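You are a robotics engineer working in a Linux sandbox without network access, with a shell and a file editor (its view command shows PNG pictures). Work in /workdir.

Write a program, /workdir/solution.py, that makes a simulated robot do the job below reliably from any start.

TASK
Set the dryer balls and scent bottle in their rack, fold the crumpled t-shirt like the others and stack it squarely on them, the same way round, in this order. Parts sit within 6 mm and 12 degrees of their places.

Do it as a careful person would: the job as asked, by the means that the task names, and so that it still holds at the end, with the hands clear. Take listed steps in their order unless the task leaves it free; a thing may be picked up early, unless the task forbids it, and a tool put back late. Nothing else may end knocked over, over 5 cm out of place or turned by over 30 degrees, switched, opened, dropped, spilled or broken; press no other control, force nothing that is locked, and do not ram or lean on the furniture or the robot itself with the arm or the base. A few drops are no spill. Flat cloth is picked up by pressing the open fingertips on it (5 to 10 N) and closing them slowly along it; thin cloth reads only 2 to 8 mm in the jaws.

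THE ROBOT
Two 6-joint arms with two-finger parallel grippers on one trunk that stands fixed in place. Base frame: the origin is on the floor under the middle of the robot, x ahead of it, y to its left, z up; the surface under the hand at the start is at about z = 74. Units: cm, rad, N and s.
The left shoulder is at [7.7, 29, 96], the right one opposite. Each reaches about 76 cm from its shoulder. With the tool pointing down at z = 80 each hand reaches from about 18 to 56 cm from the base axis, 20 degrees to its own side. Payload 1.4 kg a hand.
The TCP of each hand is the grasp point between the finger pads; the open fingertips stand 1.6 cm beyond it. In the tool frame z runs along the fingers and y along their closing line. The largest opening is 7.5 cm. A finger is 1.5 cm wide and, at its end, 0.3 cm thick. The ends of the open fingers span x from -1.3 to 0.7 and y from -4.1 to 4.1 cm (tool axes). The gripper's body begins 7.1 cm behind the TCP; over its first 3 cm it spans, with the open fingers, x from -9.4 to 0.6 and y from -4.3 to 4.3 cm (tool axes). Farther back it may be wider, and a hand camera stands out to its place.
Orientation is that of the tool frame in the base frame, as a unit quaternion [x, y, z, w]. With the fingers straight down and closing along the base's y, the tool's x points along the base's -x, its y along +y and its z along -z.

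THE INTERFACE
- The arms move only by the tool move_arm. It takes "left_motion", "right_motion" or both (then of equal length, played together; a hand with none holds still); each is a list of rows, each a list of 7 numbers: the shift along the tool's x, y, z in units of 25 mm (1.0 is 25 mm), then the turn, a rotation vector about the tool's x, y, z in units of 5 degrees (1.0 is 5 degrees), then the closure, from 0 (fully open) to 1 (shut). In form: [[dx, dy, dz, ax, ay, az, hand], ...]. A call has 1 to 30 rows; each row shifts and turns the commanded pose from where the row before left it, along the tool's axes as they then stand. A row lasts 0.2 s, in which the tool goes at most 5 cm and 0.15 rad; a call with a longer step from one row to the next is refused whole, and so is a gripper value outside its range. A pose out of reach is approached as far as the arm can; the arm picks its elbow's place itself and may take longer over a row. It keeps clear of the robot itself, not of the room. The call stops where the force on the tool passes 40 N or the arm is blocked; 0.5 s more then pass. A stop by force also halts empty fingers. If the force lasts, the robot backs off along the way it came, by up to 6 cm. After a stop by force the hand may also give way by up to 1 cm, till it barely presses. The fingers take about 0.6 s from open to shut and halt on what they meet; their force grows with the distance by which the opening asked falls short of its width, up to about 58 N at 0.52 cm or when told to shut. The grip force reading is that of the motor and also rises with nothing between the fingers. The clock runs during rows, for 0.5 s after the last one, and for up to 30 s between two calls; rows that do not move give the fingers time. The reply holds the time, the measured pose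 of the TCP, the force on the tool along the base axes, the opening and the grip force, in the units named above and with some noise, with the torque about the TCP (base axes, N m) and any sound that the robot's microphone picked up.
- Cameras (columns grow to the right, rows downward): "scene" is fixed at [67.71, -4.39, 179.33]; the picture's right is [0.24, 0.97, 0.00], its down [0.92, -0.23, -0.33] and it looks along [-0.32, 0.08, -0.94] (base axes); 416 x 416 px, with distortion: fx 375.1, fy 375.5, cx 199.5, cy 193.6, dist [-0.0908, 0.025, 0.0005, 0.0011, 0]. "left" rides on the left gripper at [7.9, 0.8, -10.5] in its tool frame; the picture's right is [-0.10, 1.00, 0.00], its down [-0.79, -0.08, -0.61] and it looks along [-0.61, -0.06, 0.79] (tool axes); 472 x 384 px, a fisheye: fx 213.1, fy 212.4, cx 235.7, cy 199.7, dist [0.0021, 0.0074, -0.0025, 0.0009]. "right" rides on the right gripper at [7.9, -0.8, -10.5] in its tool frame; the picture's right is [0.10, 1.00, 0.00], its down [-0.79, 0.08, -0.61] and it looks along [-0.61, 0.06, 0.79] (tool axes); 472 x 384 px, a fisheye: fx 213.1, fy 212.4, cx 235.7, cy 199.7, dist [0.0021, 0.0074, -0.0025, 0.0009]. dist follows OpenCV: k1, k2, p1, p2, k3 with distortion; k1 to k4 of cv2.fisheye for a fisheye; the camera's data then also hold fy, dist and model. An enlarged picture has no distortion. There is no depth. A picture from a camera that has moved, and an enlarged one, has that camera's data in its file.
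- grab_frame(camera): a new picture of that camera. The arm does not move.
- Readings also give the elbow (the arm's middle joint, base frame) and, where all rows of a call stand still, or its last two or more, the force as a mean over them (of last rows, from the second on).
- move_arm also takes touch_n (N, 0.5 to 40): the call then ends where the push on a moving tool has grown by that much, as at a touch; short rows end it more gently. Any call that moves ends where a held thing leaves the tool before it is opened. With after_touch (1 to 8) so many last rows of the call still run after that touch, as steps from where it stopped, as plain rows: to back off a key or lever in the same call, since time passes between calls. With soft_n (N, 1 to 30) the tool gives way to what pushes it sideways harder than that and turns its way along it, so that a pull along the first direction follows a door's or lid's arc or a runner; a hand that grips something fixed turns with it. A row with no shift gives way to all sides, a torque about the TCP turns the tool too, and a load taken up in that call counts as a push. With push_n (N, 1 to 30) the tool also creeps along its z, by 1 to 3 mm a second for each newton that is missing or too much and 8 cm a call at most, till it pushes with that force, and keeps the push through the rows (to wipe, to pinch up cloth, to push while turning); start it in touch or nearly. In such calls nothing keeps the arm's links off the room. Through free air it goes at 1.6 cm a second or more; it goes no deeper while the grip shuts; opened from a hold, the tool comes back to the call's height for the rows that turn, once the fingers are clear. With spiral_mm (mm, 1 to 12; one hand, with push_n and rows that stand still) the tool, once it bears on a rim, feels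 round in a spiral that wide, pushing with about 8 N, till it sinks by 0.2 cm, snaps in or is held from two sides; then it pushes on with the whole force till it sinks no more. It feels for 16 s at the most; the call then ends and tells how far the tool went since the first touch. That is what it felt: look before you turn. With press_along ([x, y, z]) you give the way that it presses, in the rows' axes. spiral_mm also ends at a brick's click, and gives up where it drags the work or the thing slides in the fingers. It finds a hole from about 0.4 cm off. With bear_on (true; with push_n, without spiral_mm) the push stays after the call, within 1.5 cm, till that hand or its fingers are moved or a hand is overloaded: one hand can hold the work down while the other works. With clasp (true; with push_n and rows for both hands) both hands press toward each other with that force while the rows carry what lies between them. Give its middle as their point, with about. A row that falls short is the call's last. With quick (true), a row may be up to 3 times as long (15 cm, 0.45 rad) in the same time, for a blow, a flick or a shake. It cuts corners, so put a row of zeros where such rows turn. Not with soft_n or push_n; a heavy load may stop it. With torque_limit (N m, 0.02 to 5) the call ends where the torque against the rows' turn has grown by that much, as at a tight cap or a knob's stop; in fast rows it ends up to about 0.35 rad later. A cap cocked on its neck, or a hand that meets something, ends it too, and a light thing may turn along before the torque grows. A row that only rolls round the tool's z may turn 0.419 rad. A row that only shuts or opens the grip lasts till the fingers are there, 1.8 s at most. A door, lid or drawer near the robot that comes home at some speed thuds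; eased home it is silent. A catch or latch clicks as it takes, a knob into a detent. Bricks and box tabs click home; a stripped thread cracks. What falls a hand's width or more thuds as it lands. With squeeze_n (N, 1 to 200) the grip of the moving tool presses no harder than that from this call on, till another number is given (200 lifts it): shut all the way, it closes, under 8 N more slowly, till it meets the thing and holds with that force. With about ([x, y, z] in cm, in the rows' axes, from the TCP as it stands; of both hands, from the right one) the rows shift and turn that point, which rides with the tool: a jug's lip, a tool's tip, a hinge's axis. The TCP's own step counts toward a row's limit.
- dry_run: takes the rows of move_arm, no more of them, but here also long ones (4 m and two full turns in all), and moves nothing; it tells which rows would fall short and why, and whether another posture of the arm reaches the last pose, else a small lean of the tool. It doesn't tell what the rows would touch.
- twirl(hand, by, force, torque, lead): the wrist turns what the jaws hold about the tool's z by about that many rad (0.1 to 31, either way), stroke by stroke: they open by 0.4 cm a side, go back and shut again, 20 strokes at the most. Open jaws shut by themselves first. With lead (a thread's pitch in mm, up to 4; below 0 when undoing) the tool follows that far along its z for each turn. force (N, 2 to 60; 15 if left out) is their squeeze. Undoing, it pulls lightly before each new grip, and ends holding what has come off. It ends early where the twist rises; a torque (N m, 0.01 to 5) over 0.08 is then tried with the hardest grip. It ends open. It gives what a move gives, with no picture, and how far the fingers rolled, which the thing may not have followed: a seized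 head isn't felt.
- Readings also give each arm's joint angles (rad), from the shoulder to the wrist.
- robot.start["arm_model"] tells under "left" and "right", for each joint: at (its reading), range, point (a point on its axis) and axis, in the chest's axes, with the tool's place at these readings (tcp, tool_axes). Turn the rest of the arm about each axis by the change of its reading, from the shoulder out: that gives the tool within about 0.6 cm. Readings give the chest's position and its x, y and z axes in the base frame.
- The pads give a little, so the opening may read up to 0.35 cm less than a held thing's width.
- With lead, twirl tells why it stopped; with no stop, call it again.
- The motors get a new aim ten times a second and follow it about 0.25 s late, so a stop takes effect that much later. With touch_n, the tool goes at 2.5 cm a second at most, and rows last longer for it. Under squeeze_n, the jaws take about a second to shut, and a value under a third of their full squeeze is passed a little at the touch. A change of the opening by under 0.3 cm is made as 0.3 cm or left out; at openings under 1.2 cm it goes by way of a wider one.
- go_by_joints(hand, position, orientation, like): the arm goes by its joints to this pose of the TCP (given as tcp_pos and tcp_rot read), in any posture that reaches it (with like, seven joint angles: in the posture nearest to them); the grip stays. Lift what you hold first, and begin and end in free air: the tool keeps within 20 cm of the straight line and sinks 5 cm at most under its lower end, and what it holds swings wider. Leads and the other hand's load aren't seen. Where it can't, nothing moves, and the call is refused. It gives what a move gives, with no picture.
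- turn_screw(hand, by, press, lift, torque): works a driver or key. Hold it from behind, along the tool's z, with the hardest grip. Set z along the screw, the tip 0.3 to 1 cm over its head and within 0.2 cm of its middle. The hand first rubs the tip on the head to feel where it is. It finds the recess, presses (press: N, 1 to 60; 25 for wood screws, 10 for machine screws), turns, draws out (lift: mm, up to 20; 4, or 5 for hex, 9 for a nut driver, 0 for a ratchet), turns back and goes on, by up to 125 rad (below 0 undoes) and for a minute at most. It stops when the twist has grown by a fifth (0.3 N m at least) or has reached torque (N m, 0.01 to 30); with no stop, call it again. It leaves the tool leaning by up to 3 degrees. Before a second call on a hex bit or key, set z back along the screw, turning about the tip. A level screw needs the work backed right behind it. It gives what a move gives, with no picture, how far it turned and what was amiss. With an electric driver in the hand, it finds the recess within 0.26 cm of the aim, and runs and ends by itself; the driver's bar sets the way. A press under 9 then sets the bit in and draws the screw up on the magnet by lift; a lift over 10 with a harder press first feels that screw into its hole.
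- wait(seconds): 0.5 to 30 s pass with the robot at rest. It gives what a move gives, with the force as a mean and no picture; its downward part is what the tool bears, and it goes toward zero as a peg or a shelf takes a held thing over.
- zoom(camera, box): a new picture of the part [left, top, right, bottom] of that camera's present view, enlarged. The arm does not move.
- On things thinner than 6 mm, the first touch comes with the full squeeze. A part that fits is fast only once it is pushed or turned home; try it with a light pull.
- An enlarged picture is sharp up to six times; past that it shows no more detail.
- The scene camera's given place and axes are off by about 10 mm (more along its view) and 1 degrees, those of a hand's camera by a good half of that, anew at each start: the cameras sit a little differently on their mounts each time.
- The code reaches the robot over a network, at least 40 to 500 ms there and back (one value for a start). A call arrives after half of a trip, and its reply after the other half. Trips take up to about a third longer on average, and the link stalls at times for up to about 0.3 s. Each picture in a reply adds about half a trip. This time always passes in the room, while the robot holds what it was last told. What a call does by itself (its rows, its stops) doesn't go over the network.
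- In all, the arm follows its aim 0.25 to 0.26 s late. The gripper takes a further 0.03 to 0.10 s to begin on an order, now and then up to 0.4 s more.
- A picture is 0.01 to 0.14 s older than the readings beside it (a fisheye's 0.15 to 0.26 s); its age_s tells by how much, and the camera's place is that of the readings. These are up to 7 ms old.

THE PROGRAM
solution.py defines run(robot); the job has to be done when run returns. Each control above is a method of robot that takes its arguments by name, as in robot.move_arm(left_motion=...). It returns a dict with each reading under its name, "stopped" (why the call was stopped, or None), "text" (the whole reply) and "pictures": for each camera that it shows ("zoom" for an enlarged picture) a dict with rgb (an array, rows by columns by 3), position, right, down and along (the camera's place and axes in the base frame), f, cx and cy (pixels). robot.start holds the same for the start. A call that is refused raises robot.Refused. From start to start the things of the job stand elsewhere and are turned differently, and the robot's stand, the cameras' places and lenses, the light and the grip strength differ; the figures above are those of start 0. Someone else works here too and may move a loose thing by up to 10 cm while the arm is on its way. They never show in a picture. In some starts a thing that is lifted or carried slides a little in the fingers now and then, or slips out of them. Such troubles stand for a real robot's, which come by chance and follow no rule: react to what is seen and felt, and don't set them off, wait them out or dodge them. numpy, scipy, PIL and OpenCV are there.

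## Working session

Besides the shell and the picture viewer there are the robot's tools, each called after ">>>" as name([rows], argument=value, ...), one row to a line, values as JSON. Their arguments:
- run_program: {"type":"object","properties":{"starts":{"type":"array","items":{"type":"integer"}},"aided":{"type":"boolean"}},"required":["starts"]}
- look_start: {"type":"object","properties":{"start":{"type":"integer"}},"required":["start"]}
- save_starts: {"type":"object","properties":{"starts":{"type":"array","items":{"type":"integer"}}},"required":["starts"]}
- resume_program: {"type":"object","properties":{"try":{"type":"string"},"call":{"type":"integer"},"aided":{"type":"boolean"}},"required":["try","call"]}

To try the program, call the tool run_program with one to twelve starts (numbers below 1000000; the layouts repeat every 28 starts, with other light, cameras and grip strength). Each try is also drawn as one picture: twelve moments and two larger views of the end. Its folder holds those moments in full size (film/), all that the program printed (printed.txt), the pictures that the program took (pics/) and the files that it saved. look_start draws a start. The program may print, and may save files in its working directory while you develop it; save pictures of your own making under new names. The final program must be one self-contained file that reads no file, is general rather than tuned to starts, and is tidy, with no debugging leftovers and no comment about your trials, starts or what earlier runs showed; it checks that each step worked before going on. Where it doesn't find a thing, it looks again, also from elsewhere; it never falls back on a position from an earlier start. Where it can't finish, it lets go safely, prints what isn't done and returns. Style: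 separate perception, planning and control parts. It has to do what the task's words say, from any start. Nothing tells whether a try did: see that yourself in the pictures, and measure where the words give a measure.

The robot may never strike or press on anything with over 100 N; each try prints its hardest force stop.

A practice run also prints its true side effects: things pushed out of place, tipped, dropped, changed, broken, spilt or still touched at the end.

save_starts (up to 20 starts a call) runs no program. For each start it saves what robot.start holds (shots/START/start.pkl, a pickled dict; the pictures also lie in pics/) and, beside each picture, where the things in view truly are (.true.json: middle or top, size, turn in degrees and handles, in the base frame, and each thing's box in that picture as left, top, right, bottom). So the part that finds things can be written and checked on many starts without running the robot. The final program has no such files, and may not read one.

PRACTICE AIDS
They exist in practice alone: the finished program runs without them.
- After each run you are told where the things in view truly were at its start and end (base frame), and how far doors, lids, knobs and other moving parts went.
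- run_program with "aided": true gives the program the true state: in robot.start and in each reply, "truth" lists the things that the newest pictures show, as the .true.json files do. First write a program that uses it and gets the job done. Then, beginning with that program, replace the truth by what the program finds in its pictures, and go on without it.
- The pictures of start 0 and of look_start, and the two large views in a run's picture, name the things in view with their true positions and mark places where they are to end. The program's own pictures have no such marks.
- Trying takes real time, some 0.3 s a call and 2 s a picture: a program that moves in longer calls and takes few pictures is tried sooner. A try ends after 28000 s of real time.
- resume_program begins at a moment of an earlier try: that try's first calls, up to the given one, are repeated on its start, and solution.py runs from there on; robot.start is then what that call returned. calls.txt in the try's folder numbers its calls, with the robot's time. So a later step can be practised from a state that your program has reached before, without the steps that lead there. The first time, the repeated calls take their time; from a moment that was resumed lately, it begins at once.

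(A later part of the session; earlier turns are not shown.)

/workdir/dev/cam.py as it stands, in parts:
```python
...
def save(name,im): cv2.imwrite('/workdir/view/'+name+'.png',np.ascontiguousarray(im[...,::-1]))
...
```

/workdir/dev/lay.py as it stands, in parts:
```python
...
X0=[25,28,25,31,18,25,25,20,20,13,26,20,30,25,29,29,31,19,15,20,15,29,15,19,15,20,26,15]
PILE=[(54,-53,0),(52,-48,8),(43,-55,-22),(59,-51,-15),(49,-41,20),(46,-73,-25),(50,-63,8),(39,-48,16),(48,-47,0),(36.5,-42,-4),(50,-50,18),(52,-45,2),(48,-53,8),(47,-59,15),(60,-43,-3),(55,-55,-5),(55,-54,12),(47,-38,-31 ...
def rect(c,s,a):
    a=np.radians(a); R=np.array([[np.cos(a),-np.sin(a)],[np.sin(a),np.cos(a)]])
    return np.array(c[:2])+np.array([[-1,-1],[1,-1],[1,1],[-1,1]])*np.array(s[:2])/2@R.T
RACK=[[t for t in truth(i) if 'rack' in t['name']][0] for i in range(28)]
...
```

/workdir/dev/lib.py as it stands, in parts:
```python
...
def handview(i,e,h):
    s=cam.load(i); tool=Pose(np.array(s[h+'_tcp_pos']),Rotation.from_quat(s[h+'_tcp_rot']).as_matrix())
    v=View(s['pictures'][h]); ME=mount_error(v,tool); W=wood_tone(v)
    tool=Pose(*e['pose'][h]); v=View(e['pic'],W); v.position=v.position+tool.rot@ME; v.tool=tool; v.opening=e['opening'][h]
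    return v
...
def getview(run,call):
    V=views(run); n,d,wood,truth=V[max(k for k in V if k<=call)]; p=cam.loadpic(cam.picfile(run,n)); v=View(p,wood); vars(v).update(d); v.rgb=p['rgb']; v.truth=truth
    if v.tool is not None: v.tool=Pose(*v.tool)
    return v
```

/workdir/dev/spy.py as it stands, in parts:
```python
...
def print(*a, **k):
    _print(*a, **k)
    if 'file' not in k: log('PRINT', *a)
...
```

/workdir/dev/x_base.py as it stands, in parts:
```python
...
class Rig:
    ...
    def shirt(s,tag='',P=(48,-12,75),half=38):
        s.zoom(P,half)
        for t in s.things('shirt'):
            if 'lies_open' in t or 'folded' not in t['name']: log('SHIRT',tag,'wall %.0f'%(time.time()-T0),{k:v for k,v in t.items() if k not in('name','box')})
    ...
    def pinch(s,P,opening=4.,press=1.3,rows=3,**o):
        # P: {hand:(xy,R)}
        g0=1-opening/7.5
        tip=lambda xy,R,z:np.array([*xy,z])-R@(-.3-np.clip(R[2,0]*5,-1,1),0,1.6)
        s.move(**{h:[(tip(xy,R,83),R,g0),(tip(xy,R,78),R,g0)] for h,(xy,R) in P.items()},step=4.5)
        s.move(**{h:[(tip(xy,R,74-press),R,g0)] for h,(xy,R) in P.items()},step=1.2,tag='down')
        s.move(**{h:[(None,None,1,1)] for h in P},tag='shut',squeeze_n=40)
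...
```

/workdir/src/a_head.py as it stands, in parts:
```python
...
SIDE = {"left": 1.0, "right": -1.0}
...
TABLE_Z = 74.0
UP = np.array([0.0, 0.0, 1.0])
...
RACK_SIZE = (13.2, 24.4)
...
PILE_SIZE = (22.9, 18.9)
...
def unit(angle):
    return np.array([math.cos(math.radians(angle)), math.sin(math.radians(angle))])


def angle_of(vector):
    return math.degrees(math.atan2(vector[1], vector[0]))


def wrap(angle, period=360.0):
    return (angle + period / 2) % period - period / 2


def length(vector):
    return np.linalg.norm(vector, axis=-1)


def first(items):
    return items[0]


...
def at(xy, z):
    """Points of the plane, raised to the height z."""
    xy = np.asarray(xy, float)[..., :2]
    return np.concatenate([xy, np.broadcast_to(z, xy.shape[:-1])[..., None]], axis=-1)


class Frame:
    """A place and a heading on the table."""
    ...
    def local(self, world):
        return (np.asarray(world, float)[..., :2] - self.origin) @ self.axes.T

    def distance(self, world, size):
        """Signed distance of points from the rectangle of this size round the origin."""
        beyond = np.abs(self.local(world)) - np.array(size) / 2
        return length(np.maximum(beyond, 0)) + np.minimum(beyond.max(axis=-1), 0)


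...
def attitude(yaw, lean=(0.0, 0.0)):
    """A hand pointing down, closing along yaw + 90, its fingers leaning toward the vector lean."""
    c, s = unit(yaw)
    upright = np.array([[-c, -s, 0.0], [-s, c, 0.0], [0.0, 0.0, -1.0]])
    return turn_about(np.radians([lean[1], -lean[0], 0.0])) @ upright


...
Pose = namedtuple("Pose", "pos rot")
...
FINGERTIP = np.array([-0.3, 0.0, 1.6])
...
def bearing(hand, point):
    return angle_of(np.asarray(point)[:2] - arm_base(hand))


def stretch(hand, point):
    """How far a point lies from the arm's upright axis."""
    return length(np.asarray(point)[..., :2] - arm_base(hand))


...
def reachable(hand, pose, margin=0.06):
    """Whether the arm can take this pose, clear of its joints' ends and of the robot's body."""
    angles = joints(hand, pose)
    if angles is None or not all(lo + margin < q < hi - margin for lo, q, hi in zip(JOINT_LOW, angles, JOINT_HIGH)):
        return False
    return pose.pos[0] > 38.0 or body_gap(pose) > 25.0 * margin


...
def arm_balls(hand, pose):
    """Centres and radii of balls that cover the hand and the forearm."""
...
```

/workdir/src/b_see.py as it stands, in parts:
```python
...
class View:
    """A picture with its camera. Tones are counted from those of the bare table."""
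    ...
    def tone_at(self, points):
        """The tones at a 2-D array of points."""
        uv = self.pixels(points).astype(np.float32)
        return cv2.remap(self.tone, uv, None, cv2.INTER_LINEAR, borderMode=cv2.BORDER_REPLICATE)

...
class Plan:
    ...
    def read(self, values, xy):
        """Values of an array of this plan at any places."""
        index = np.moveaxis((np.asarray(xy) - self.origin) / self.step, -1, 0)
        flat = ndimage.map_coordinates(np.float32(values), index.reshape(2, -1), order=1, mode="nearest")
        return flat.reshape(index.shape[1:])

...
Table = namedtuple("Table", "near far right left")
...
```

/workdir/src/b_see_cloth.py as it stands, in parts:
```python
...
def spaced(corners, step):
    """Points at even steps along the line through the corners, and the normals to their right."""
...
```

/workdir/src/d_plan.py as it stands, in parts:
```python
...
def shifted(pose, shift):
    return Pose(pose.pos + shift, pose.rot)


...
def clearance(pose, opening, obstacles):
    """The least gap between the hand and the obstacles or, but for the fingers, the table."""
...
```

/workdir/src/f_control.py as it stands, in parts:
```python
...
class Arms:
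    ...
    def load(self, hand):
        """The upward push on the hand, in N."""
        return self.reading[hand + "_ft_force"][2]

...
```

View /workdir/view/a.png

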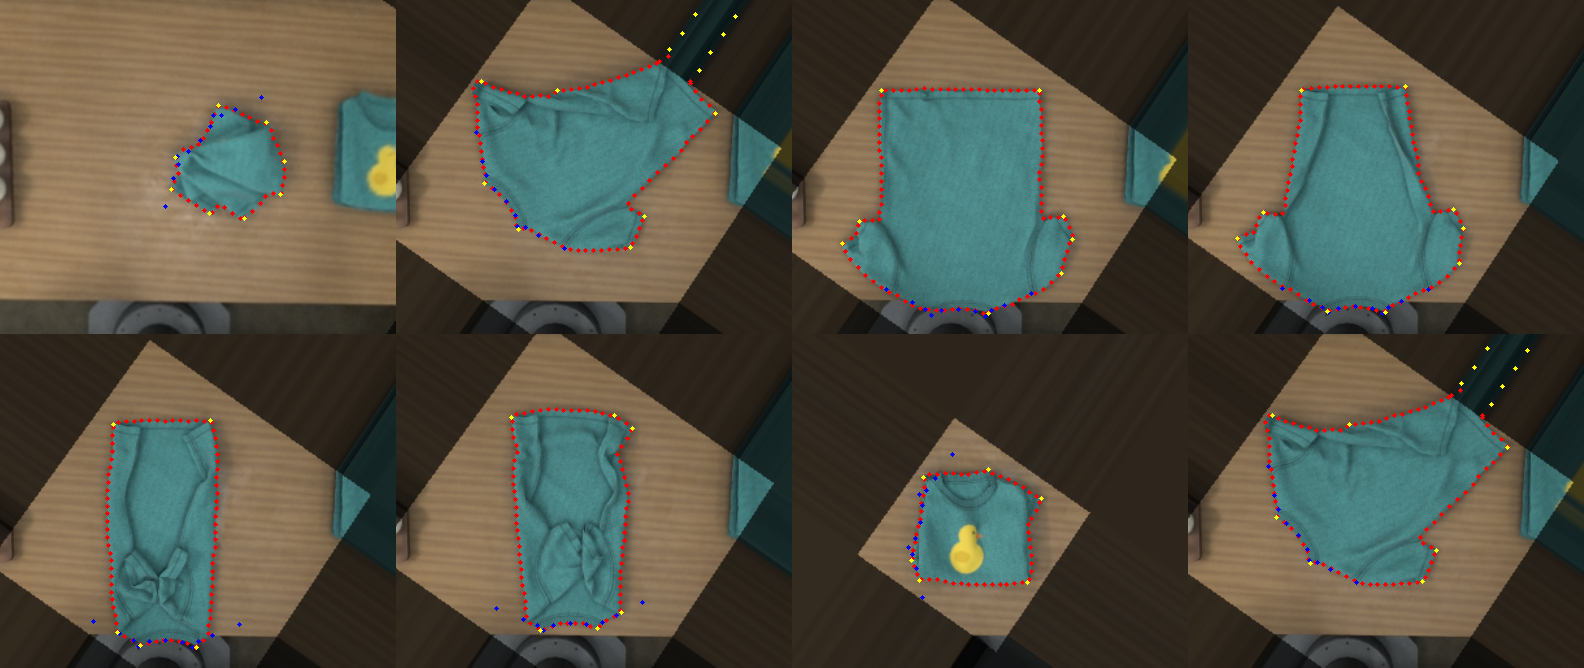

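```bash
cd /workdir/dev; python3 - <<'E'
from lib import *
for st,c in ((18,9),(18,11),(0,9),(21,9),(6,9),(11,12),(14,12)):
    v=getview(f'044/{st}',c); t=v.tone; m=ndimage.binary_erosion((t[...,1]>.35)&v.lit&(t[...,2]>0.0),iterations=3)
    print(st,c,m.sum(),np.percentile(t[m],[5,50,95],axis=0).T.ravel())
v=getview('044/11',5); r=Frame((61,17.3),-113); print('rack',np.percentile(v.tone_at(at(r.world(np.moveaxis(np.mgrid[-5:5:.3,-11:11:.3],0,-1)),75.8)).reshape(-1,3),[5,50,95],axis=0).T.ravel())
E
cat > ../src/e_plan_cloth.py <<'E'
PINCH_TILTS = (0, 12, -12, 24, -24, 31, -31, 38, -38, 44)
EASINGS = sorted(itertools.product(range(-20, 101, 4), (0, 12, 24)), key=lambda ease: abs(ease[0]) + 1.5 * ease[1])
HANG_Z = 116.0
HOIST = ((84.0, 0.1, 0.03), (94.0, 0.45, 0.15), (104.0, 0.8, 0.3), (113.0, 1.0, 0.45), (HANG_Z, 1.0, 0.6), (HANG_Z, 1.0, 1.0))
LAY_AWAY = ((-35.0, 110.5, 0), (-20.0, 88.5, 0), (-8.0, 79.7, 0), (0.0, 77.8, 0))
LAY_TOWARD = ((43.5, 112.0, 0), (34.5, 100.0, 0), (24.0, 90.0, 20), (11.5, 80.0, 25), (3.0, 75.5, 25))
SHAKE_WIDTH, SHOULDER_GRIP, NECK_GRIP = 35.0, 11.5, 7.3
CORNER_GRIP = np.array([-9.2, -7.4])
ONTO_PILE = ((-1.0, 24.0, 77.5), (1.0, 16.0, 83.0), (4.0, 7.0, 88.0), (4.0, -1.0, 89.0), (1.0, -6.0, 88.0), (-5.0, -7.8, 84.0),
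             (*CORNER_GRIP, 80.0))
TRAIL = 16.0

Pinch = namedtuple("Pinch", "score spot pose yaw tilt")
Waypoint = namedtuple("Waypoint", "point turn lean")


def fingertip(rot):
    """The point between the fingertips (tool axes) that meets the table first."""
    return FINGERTIP - (np.clip(5 * rot[2, 0], -1.0, 1.0), 0.0, 0.0)


def pinch_options(hand, spot, across, slack, obstacles):
    """The ways for a hand to pinch cloth at a spot, closing along the direction across, give or take slack."""
    out, options = at(unit(bearing(hand, spot)), 0.0), []
    for side, turn, tilt in itertools.product((-90, 90), range(-slack, slack + 1, 10), PINCH_TILTS):
        yaw = across + side + turn
        rot = attitude(yaw, tilt * unit(yaw))
        pose = Pose(spot - rot @ fingertip(rot), rot)
        if all(reachable(hand, shifted(pose, shift)) for shift in (0.7 * out - 2 * UP, 4 * UP - out, 4 * UP)):
            room = min(clearance(pose, 4.0, obstacles), 1.0)
            ease = 0.012 * abs(tilt) + 0.0006 * turn ** 2 + 0.001 * abs(wrap(yaw - bearing(hand, spot)))
            options += [Pinch(room - ease, spot, pose, yaw, tilt)] * int(room > -1.0)
    return options


def follow(hand, pinch, waypoints):
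    """The poses that lead the pinched cloth through the waypoints, and by how much they have to lean and turn aside.

    A waypoint without a lean keeps the tilt of the pinch. Gives None for the poses if one is out of reach."""
    poses, strain = [], 0.0
    for point, turn, lean in waypoints:
        heading = bearing(hand, point)
        for extra, give in EASINGS:
            yaw = pinch.yaw + turn - give * np.sign(wrap(pinch.yaw + turn - heading))
            rot = attitude(yaw, (pinch.tilt * unit(yaw) if lean is None else lean) + extra * unit(heading))
            pose = Pose(point - rot @ fingertip(pinch.pose.rot), rot)
            if reachable(hand, pose, 0.05) and clearance(pose, 0.0, np.zeros((0, 4))) > 0.5:
                poses.append(pose)
                strain += (abs(extra) + 1.5 * give) / len(waypoints)
                break
        else:
            return None, math.inf
    return poses, strain


def plan_carries(options, waypoints, count=8):
    """The best choices of a pinch for each hand with which it can follow its waypoints: lists of pinches and paths."""
    hands, paths, plans = list(options), {}, []
    if not all(options.values()):
        return []
    scores = sum(np.ix_(*([pinch.score for pinch in options[hand]] for hand in hands)))
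    if len(hands) == 2:
        (a, ra), (b, rb) = (map(np.array, zip(*(arm_balls(hand, pinch.pose) for pinch in options[hand]))) for hand in hands)
        gaps = (length(a[:, None, :, None] - b[:, None]) - ra[0][:, None] - rb[0]).min(axis=(2, 3))
        scores = scores + 0.4 * np.minimum(gaps, 3.5)
    for index in zip(*np.unravel_index(np.argsort(-scores, axis=None)[:400], scores.shape)):
        for hand, k in zip(hands, index):
            if (hand, k) not in paths and len(paths) < 60:
                paths[hand, k] = follow(hand, options[hand][k], waypoints[hand])
        found = [paths.get(key, (None, 0.0)) for key in zip(hands, index)]
        if all(poses for poses, _ in found):
            pinches = {hand: options[hand][k] for hand, k in zip(hands, index)}
            ways = {hand: [pinches[hand].pose] + poses for hand, (poses, _) in zip(hands, found)}
            gap = min(map(arm_gap, ways["left"], ways["right"])) if len(hands) == 2 else 3.5
            plans.append((scores[index] + 0.4 * min(gap, 3.5) - 0.01 * sum(map(last, found)), pinches, ways))
            if len(plans) >= 4 * count:
                break
    return sorted(plans, key=first, reverse=True)[:count]


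def bar_frame(spots):
    """The frame between two pinched spots, with the left hand's on its left, and their distance."""
    way = (spots["left"] - spots["right"])[:2]
    return Frame((spots["left"] + spots["right"]) / 2, angle_of(way) - 90), length(way)


def bar_waypoints(stations, width, heading):
    """Both hands' waypoints for stations of frame, height and lean, from pinches made with the bar at this heading."""
    return {hand: [Waypoint(at(frame.world((0.0, side * width / 2)), z), wrap(frame.heading - heading), lean * unit(frame.heading))
                   for frame, z, lean in stations] for hand, side in SIDE.items()}


def hoist_stations(start, goal, lay):
    """Stations that lift the bar from its start to where a lay into the goal frame begins."""
    way, turn = goal.world((lay[0][0], 0.0)) - start.origin, wrap(goal.heading - start.heading)
    return [(Frame(start.origin + moved * way, start.heading + turned * turn), z, 0) for z, turned, moved in HOIST]


def lay_stations(goal, lay):
    return [(Frame(goal.world((ahead, 0.0)), goal.heading), z, lean) for ahead, z, lean in lay]


def flap_waypoints(start, end, lift, drop):
    """An arc that turns a flap over and ends by drop above the cloth."""
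    lift = min(lift, 0.42 * length(end - start))
    return [Waypoint(at(start + (end - start) * (1 - math.cos(math.pi * share)) / 2,
                        TABLE_Z + 0.6 + lift * math.sin(math.pi * share) + drop * share), 0.0, None)
            for share in (0.2, 0.4, 0.6, 0.8, 1.0)]


def neck_waypoints(frame, stations):
    """Both hands' waypoints at the neck, for stations of distance along the shirt, height and share of the wrist's turn."""
    return {hand: [Waypoint(at(frame.world((ahead, side * (NECK_GRIP - 0.9))), z), 18.0 * side * share, None)
                   for ahead, z, share in stations] for hand, side in SIDE.items()}


def half_fold_stations(end):
    """The arc that carries the raised neck over the fold, down to so far along the shirt."""
    arc = [(end - 20.5 + 20.0 * math.sin(angle), 75.5 + 18.0 * math.cos(angle), 0.3 + 0.55 * math.sin(angle))
           for angle in np.radians([10, 30, 55, 75])]
    return arc + [(end, 76.0, 1.0)]


def drag_waypoints(package, pile):
    """The way that draws a folded shirt by its corner onto the pile; the hand turns as the shirt trails behind it."""
    points = [at(package.world(CORNER_GRIP), TABLE_Z + 2.0)]
    route = [at(pile.world(point[:2]), point[2]) for point in ONTO_PILE]
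    points += route[int(pile.local(points[0])[1] < ONTO_PILE[0][1] + 3.0):]
    start = trail = package.heading + angle_of(CORNER_GRIP)
    waypoints = [Waypoint(points[0], 0.0, np.zeros(2))]
    for a, b in zip(points, points[1:]):
        count = int(length(b - a) / 9.0) + 1
        for share in np.arange(1, count + 1) / count:
            for _ in range(10):
                trail += math.degrees(math.sin(math.radians(angle_of(b - a) - trail)) * length((b - a)[:2]) / (10 * count * TRAIL))
            waypoints.append(Waypoint(a + share * (b - a), trail - start, np.zeros(2)))
    log('   trail ends %.1f off' % wrap(trail - pile.heading - angle_of(CORNER_GRIP)))  #D
    return waypoints


class Site:
    """Chooses where on the table the shirt is laid: clear of the rack and the pile, in reach and in view."""

    def __init__(self, table, rack, pile, camera):
        self.table, self.rack, self.pile, self.camera = table, rack, pile, camera

    def _best(self, x_range, margins):
        grid = np.moveaxis(np.mgrid[x_range[0]:x_range[1]:1.5, -48:20:1.5, -30:61:5], 0, -1).reshape(-1, 3)
        c, s = (wave(np.radians(grid[:, 2:])) for wave in (np.cos, np.sin))

        def world(points):
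            x, y = np.reshape(points, (-1, 2)).T
            return grid[:, None, :2] + np.stack([c * x - s * y, s * x + c * y], axis=-1)

        terms = np.array([term.min(axis=1) for term in margins(world)])
        scores = -1.5 * np.log(np.exp(-np.maximum(terms, -40) / 1.5).sum(axis=0)) - 0.015 * np.abs(grid[:, 2] - 5)
        frames = []
        for index in np.argsort(-scores)[:600]:
            if len(frames) < 5 and all(length((grid[index] - (*f.origin, f.heading)) * (1, 1, 0.3)) > 3.0 for f in frames):
                if not frames: log('   site', grid[index], terms[:, index])  #D
                frames.append(Frame(grid[index, :2], grid[index, 2]))
        return frames

    def _room(self, points):
        return np.minimum(self.rack.distance(points, RACK_SIZE), self.pile.distance(points, PILE_SIZE)) - 1.0

    def _in_view(self, points):
        pixels = self.camera.pixels(at(points, TABLE_Z))
        return 0.3 * np.minimum(pixels, self.camera.lit.shape[::-1] - pixels).min(axis=-1) + 3.0

    def for_shaking(self):
        """Frames in which a lay away from the robot may end."""
        cover = np.array([(x, y) for x in (-28, -19, -10, 0) for y in (-1, -0.5, 0, 0.5, 1)]) * (1, 21)
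        cover[:5, 1] *= 0.55

        def margins(world):
            yield self._room(world(cover))
            yield self._in_view(world(cover))
            yield world([(-29, -8), (-29, 8)])[..., 0] - max(self.table.near + 1.0, 24.0)
            yield self.table.far - world(cover[-5:])[..., 0]
            for hand, side in SIDE.items():
                yield 67.5 - stretch(hand, world((0.0, side * SHAKE_WIDTH / 2)))
                yield world((LAY_AWAY[0][0], side * SHAKE_WIDTH / 2))[..., 0] - 18.0
        return self._best((46, 75), margins)

    def for_folding(self):
        """Frames for the flat shirt."""
        cover = np.vstack([spaced(SHIRT_OUTLINE, 4.0)[0], [(12, 0), (22, 0), (32, 0)]])

        def either(points):
            return np.minimum(stretch("left", points), stretch("right", points))

        def margins(world):
            yield self._room(world(cover))
            yield self._in_view(world(cover[::2]))
            yield world([(2.0, -NECK_GRIP), (2.0, NECK_GRIP)])[..., 0] - max(self.table.near + 1.5, 23.5)
            yield self.table.far - world(cover[::2])[..., 0]
            yield 66.0 - either(world([(39.5, -14.3), (39.5, 14.3), (15.0, -22.0), (15.0, 22.0)]))
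            for hand, side in SIDE.items():
                yield 73.0 - stretch(hand, world((LAY_TOWARD[0][0], side * SHOULDER_GRIP)))
                yield 66.0 - stretch(hand, world([(30.0, side * NECK_GRIP), (2.0, side * NECK_GRIP)]))
        return self._best((20, 42), margins)


E
cat > t20.py <<'E'
from lib import *
import lay,sys
log=lambda *a: print(*a,end=' ')
for f in ('e_plan_cloth',): exec(open(f'/workdir/src/{f}.py').read())
ims=[]; s=1.9; px=lambda P:np.round(np.stack([(58-np.asarray(P)[...,1])*s,(95-np.asarray(P)[...,0])*s],-1)).astype(np.int32)
for i in range(28):
    r=lay.RACK[i]; rack=Frame(r['centre'],r['yaw']); pile=Frame(lay.PILE[i],lay.PILE[i][2]); T=Table(lay.X0[i],lay.X0[i]+60,-80,50)
    S=Site(T,rack,pile,View(cam.load(i)['pictures']['scene'])); print('\n',i,end=' '); t=time.time(); A=S.for_shaking(); B=S.for_folding()
    im=np.full((int(95*s),int(146*s),3),255,np.uint8); cv2.rectangle(im,tuple(px((T.far,58))),tuple(px((T.near,-88))),(230,210,170),-1)
    cv2.fillPoly(im,[px(lay.rect(r['centre'],r['size'],r['yaw']))],(100,50,20)); cv2.fillPoly(im,[px(pile.world(FOLDED_OUTLINE))],(20,130,130))
    cv2.polylines(im,[px(B[0].world(SHIRT_OUTLINE))],True,(0,0,255)); cv2.polylines(im,[px(A[0].world([(0,20),(0,-22),(-29,-10),(-29,5),(-10,19)]))],True,(255,0,0))
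    cv2.putText(im,str(i),(4,14),0,.5,(0,0,0)); im[:,-1]=0; im[-1]=0; ims.append(im)
print(time.time()-t); cam.save('a',cam.grid(ims,6))
E
python3 t20.py | sed 's/   site//g; s/  */ /g'
```

```text
18 9 895 [-0.46 -0.28  0.02  0.55  0.64  0.82  0.02  0.07  0.08]
18 11 1620 [-0.36 -0.18  0.06  0.55  0.62  0.8   0.02  0.07  0.08]
0 9 1151 [-0.08  0.06  0.22  0.56  0.61  0.77  0.02  0.07  0.09]
21 9 962 [-0.18 -0.09  0.05  0.55  0.63  0.74  0.04  0.07  0.09]
6 9 843 [-0.17 -0.01  0.07  0.56  0.62  0.79  0.02  0.07  0.08]
11 12 3697 [0.08 0.22 0.25 0.55 0.6  0.76 0.02 0.07 0.09]
14 12 3277 [0.06 0.13 0.16 0.58 0.64 0.71 0.04 0.06 0.07]
rack [-0.49 -0.22 -0.09 -0.31 -0.16 -0.03 -0.05  0.01  0.09]

 0 [64. -9. 5.] [ 8.23 25.74 8.41 19.17 7.05 9.61 7.87 12.66] [27.5 -7.5 5. ] [ 6.8 23.51 2.36 14.46 2.81 5.4 8.22 5.51 11. ] 
 1 [64. -7.5 5. ] [ 7.08 24.59 5.41 22.17 7.57 9.61 7.76 12.66] [29. 0. 0.] [ 2.87 28.16 1.5 16.5 1.56 3.97 8.34 3.97 8.34] 
 2 [ 62.5 -13.5 5. ] [ 8. 21.25 6.91 20.67 6.66 8.11 9.47 11.16] [ 27.5 -15. 10. ] [ 6.05 29.3 1.7 13.87 2.64 5.41 6.5 5.72 12.09] 
 3 [ 65.5 -10.5 5. ] [ 5.16 8.09 3.91 23.67 5.1 11.11 6.44 14.16] [30.5 -7.5 5. ] [ 4.46 19.62 -0.64 17.46 -0.14 2.56 5.57 2.58 8.16] 
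 4 [62.5 1.5 0. ] [ 7.84 12.62 9.5 15.5 9.94 9.5 9.29 9.5 ] [26. 0. 0.] [ 5.87 11.27 4.5 9.5 4.46 6.86 11.09 6.86 11.09] 
 5 [ 55. -24. 60.] [ 6.2 7.5 7.57 11.81 10.99 4.34 3.29 34.66] [26. -9. 10.] [-0.52 14.04 0.2 15.37 3.09 8.92 10.88 5.91 11.74] 
 6 [ 62.5 -18. 15. ] [ 7.49 13.95 6.42 17.06 6.94 6.16 6.27 15.22] [ 27.5 -24. 15. ] [ 4.35 18.61 1.04 13.35 2.53 4.69 3.58 6.22 13.2 ] 
 7 [ 64. -10.5 0. ] [ 3.67 22.71 11. 16. 5.11 11. 9.47 11. ] [26. -9. 5.] [ 3.83 27.9 3.86 10.96 4.11 6.3 8.79 7.3 12.9 ] 
 8 [64. -9. 5.] [ 3.83 22.81 10.41 14.17 7.05 9.61 7.87 12.66] [ 26. -15. 10.] [ 1.7 18.06 3.2 10.37 4.13 6.79 7.75 7.2 13.55] 
 9 [62.5 -4.5 0. ] [ 6.5 20.34 9.5 10.5 8.5 9.5 10.44 9.5 ] [24.5 -4.5 0. ] [ 4.55 23.17 3. 6. 4.58 6.87 10.39 9.44 14.2 ] 
 10 [ 61. -10.5 0. ] [ 3.98 6.61 5. 25. 7.88 8. 12.46 8. ] [27.5 -9. 5. ] [ 3.41 10.04 1.36 15.46 2.7 4.89 7.49 5.83 11.47] 
 11 [ 58. -12. 0.] [ 1.21 30.4 5. 22. 10.02 5. 15.5 5. ] [ 23. -10.5 0. ] [ 2.48 28.54 1.5 14.5 3.72 5.91 8.46 11.97 17.44] 
 12 [ 65.5 -13.5 5. ] [ 4.95 26.4 4.91 22.67 3.93 11.11 6.47 14.16] [30.5 -9. 5. ] [ 2.66 31.49 0.36 16.46 -0.13 2.07 4.87 2.88 8.6 ] 
 13 [ 62.5 -16.5 10. ] [ 6.46 22.17 6.55 18.85 6.55 6.99 7.84 13.07] [ 27.5 -22.5 15. ] [ 5.58 21.73 1.04 13.35 2.52 5.37 4.51 6.07 12.99] 
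 14 [65.5 -3. 0. ] [ 8.29 33.56 6.5 23.5 6.01 12.5 7.25 12.5 ] [29. 0. 0.] [ 4.23 32.54 0.5 17.5 1.56 3.97 8.34 3.97 8.34] 
 15 [ 64. -15. 10.] [ 4.98 5.39 4.05 21.35 5.92 8.49 6.42 14.57] [ 29. -18. 10.] [ 2.17 11.86 -0.8 16.37 0.71 2.83 3.58 4.67 11.26] 
 16 [ 65.5 -13.5 10. ] [ 5.38 22.66 3.55 21.85 5.23 9.99 4.96 16.07] [30.5 -9. 5. ] [ 1.12 33.47 -0.64 17.46 -0.13 2.07 4.87 2.88 8.6 ] 
 17 [65.5 0. 5. ] [ 3.03 30.48 11.91 11.67 8.18 11.11 5.19 14.16] [26. -1.5 0. ] [ 0.7 29.16 4.5 10.5 4.06 6.42 10.45 7.26 11.69] 
 18 [ 62.5 -21. 15. ] [ 4.72 7.23 8.42 7.06 5.34 6.16 5.96 15.22] [ 26. -24. 15.] [ 3.63 19.59 2.54 4.85 3.85 6.02 4.74 7.72 14.69] 
 19 [62.5 -9. 5. ] [ 3.63 13.08 8.91 15.67 8.45 8.11 9.37 11.16] [ 24.5 -13.5 5. ] [ 2.8 17.98 2.36 12.46 3.79 5.93 7.61 9.55 15.57] 
 20 [ 64. -13.5 15. ] [ 3.89 5.3 9.92 5.56 7.78 7.66 4.97 16.72] [ 27.5 -24. 25. ] [ 2.37 13.36 2.73 3.32 1.91 11.54 8.69 5.75 12.84] 
 21 [65.5 3. 0. ] [ 9.55 14.88 6.5 23.5 7.25 12.5 6.01 12.5 ] [29. 0. 0.] [ 6.03 14.51 0.5 17.5 1.56 3.97 8.34 3.97 8.34] 
 22 [62.5 3. 0. ] [ 7.4 14.21 9.5 12.5 10.21 9.5 8.91 9.5 ] [26. 1.5 0. ] [ 4.35 14.24 4.5 6.5 4.06 7.26 11.69 6.42 10.45] 
 23 [62.5 -7.5 0. ] [ 3.08 24.37 9.5 16.5 7.56 9.5 10.78 9.5 ] [26. -7.5 5. ] [ 3.23 27.53 3.86 9.96 4.29 6.81 9.54 6.98 12.42] 
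 24 [62.5 1.5 0. ] [ 8.9 19.69 9.5 12.5 9.94 9.5 9.29 9.5 ] [26. 0. 0.] [ 7.73 12.99 4.5 6.5 4.46 6.86 11.09 6.86 11.09] 
 25 [62.5 -9. 0. ] [ 7.14 17.77 9.5 17.5 7.05 9.5 10.89 9.5 ] [26. -7.5 5. ] [ 7.49 22.95 3.86 10.96 4.29 6.81 9.54 6.98 12.42] 
 26 [64. -3. 0.] [ 4.09 11.85 8. 22. 7.46 11. 8.73 11. ] [27.5 -3. 0. ] [ 3.15 14.78 2. 16. 2.2 4.54 8.44 6.18 10.86] 
 27 [ 61. -15. 0.] [ 4.89 16.52 8. 14. 6.01 8. 12.44 8. ] [ 26. -15. 10.] [ 5.64 20.01 3.2 5.37 4.13 6.79 7.75 7.2 13.55] 0.24083614349365234
```

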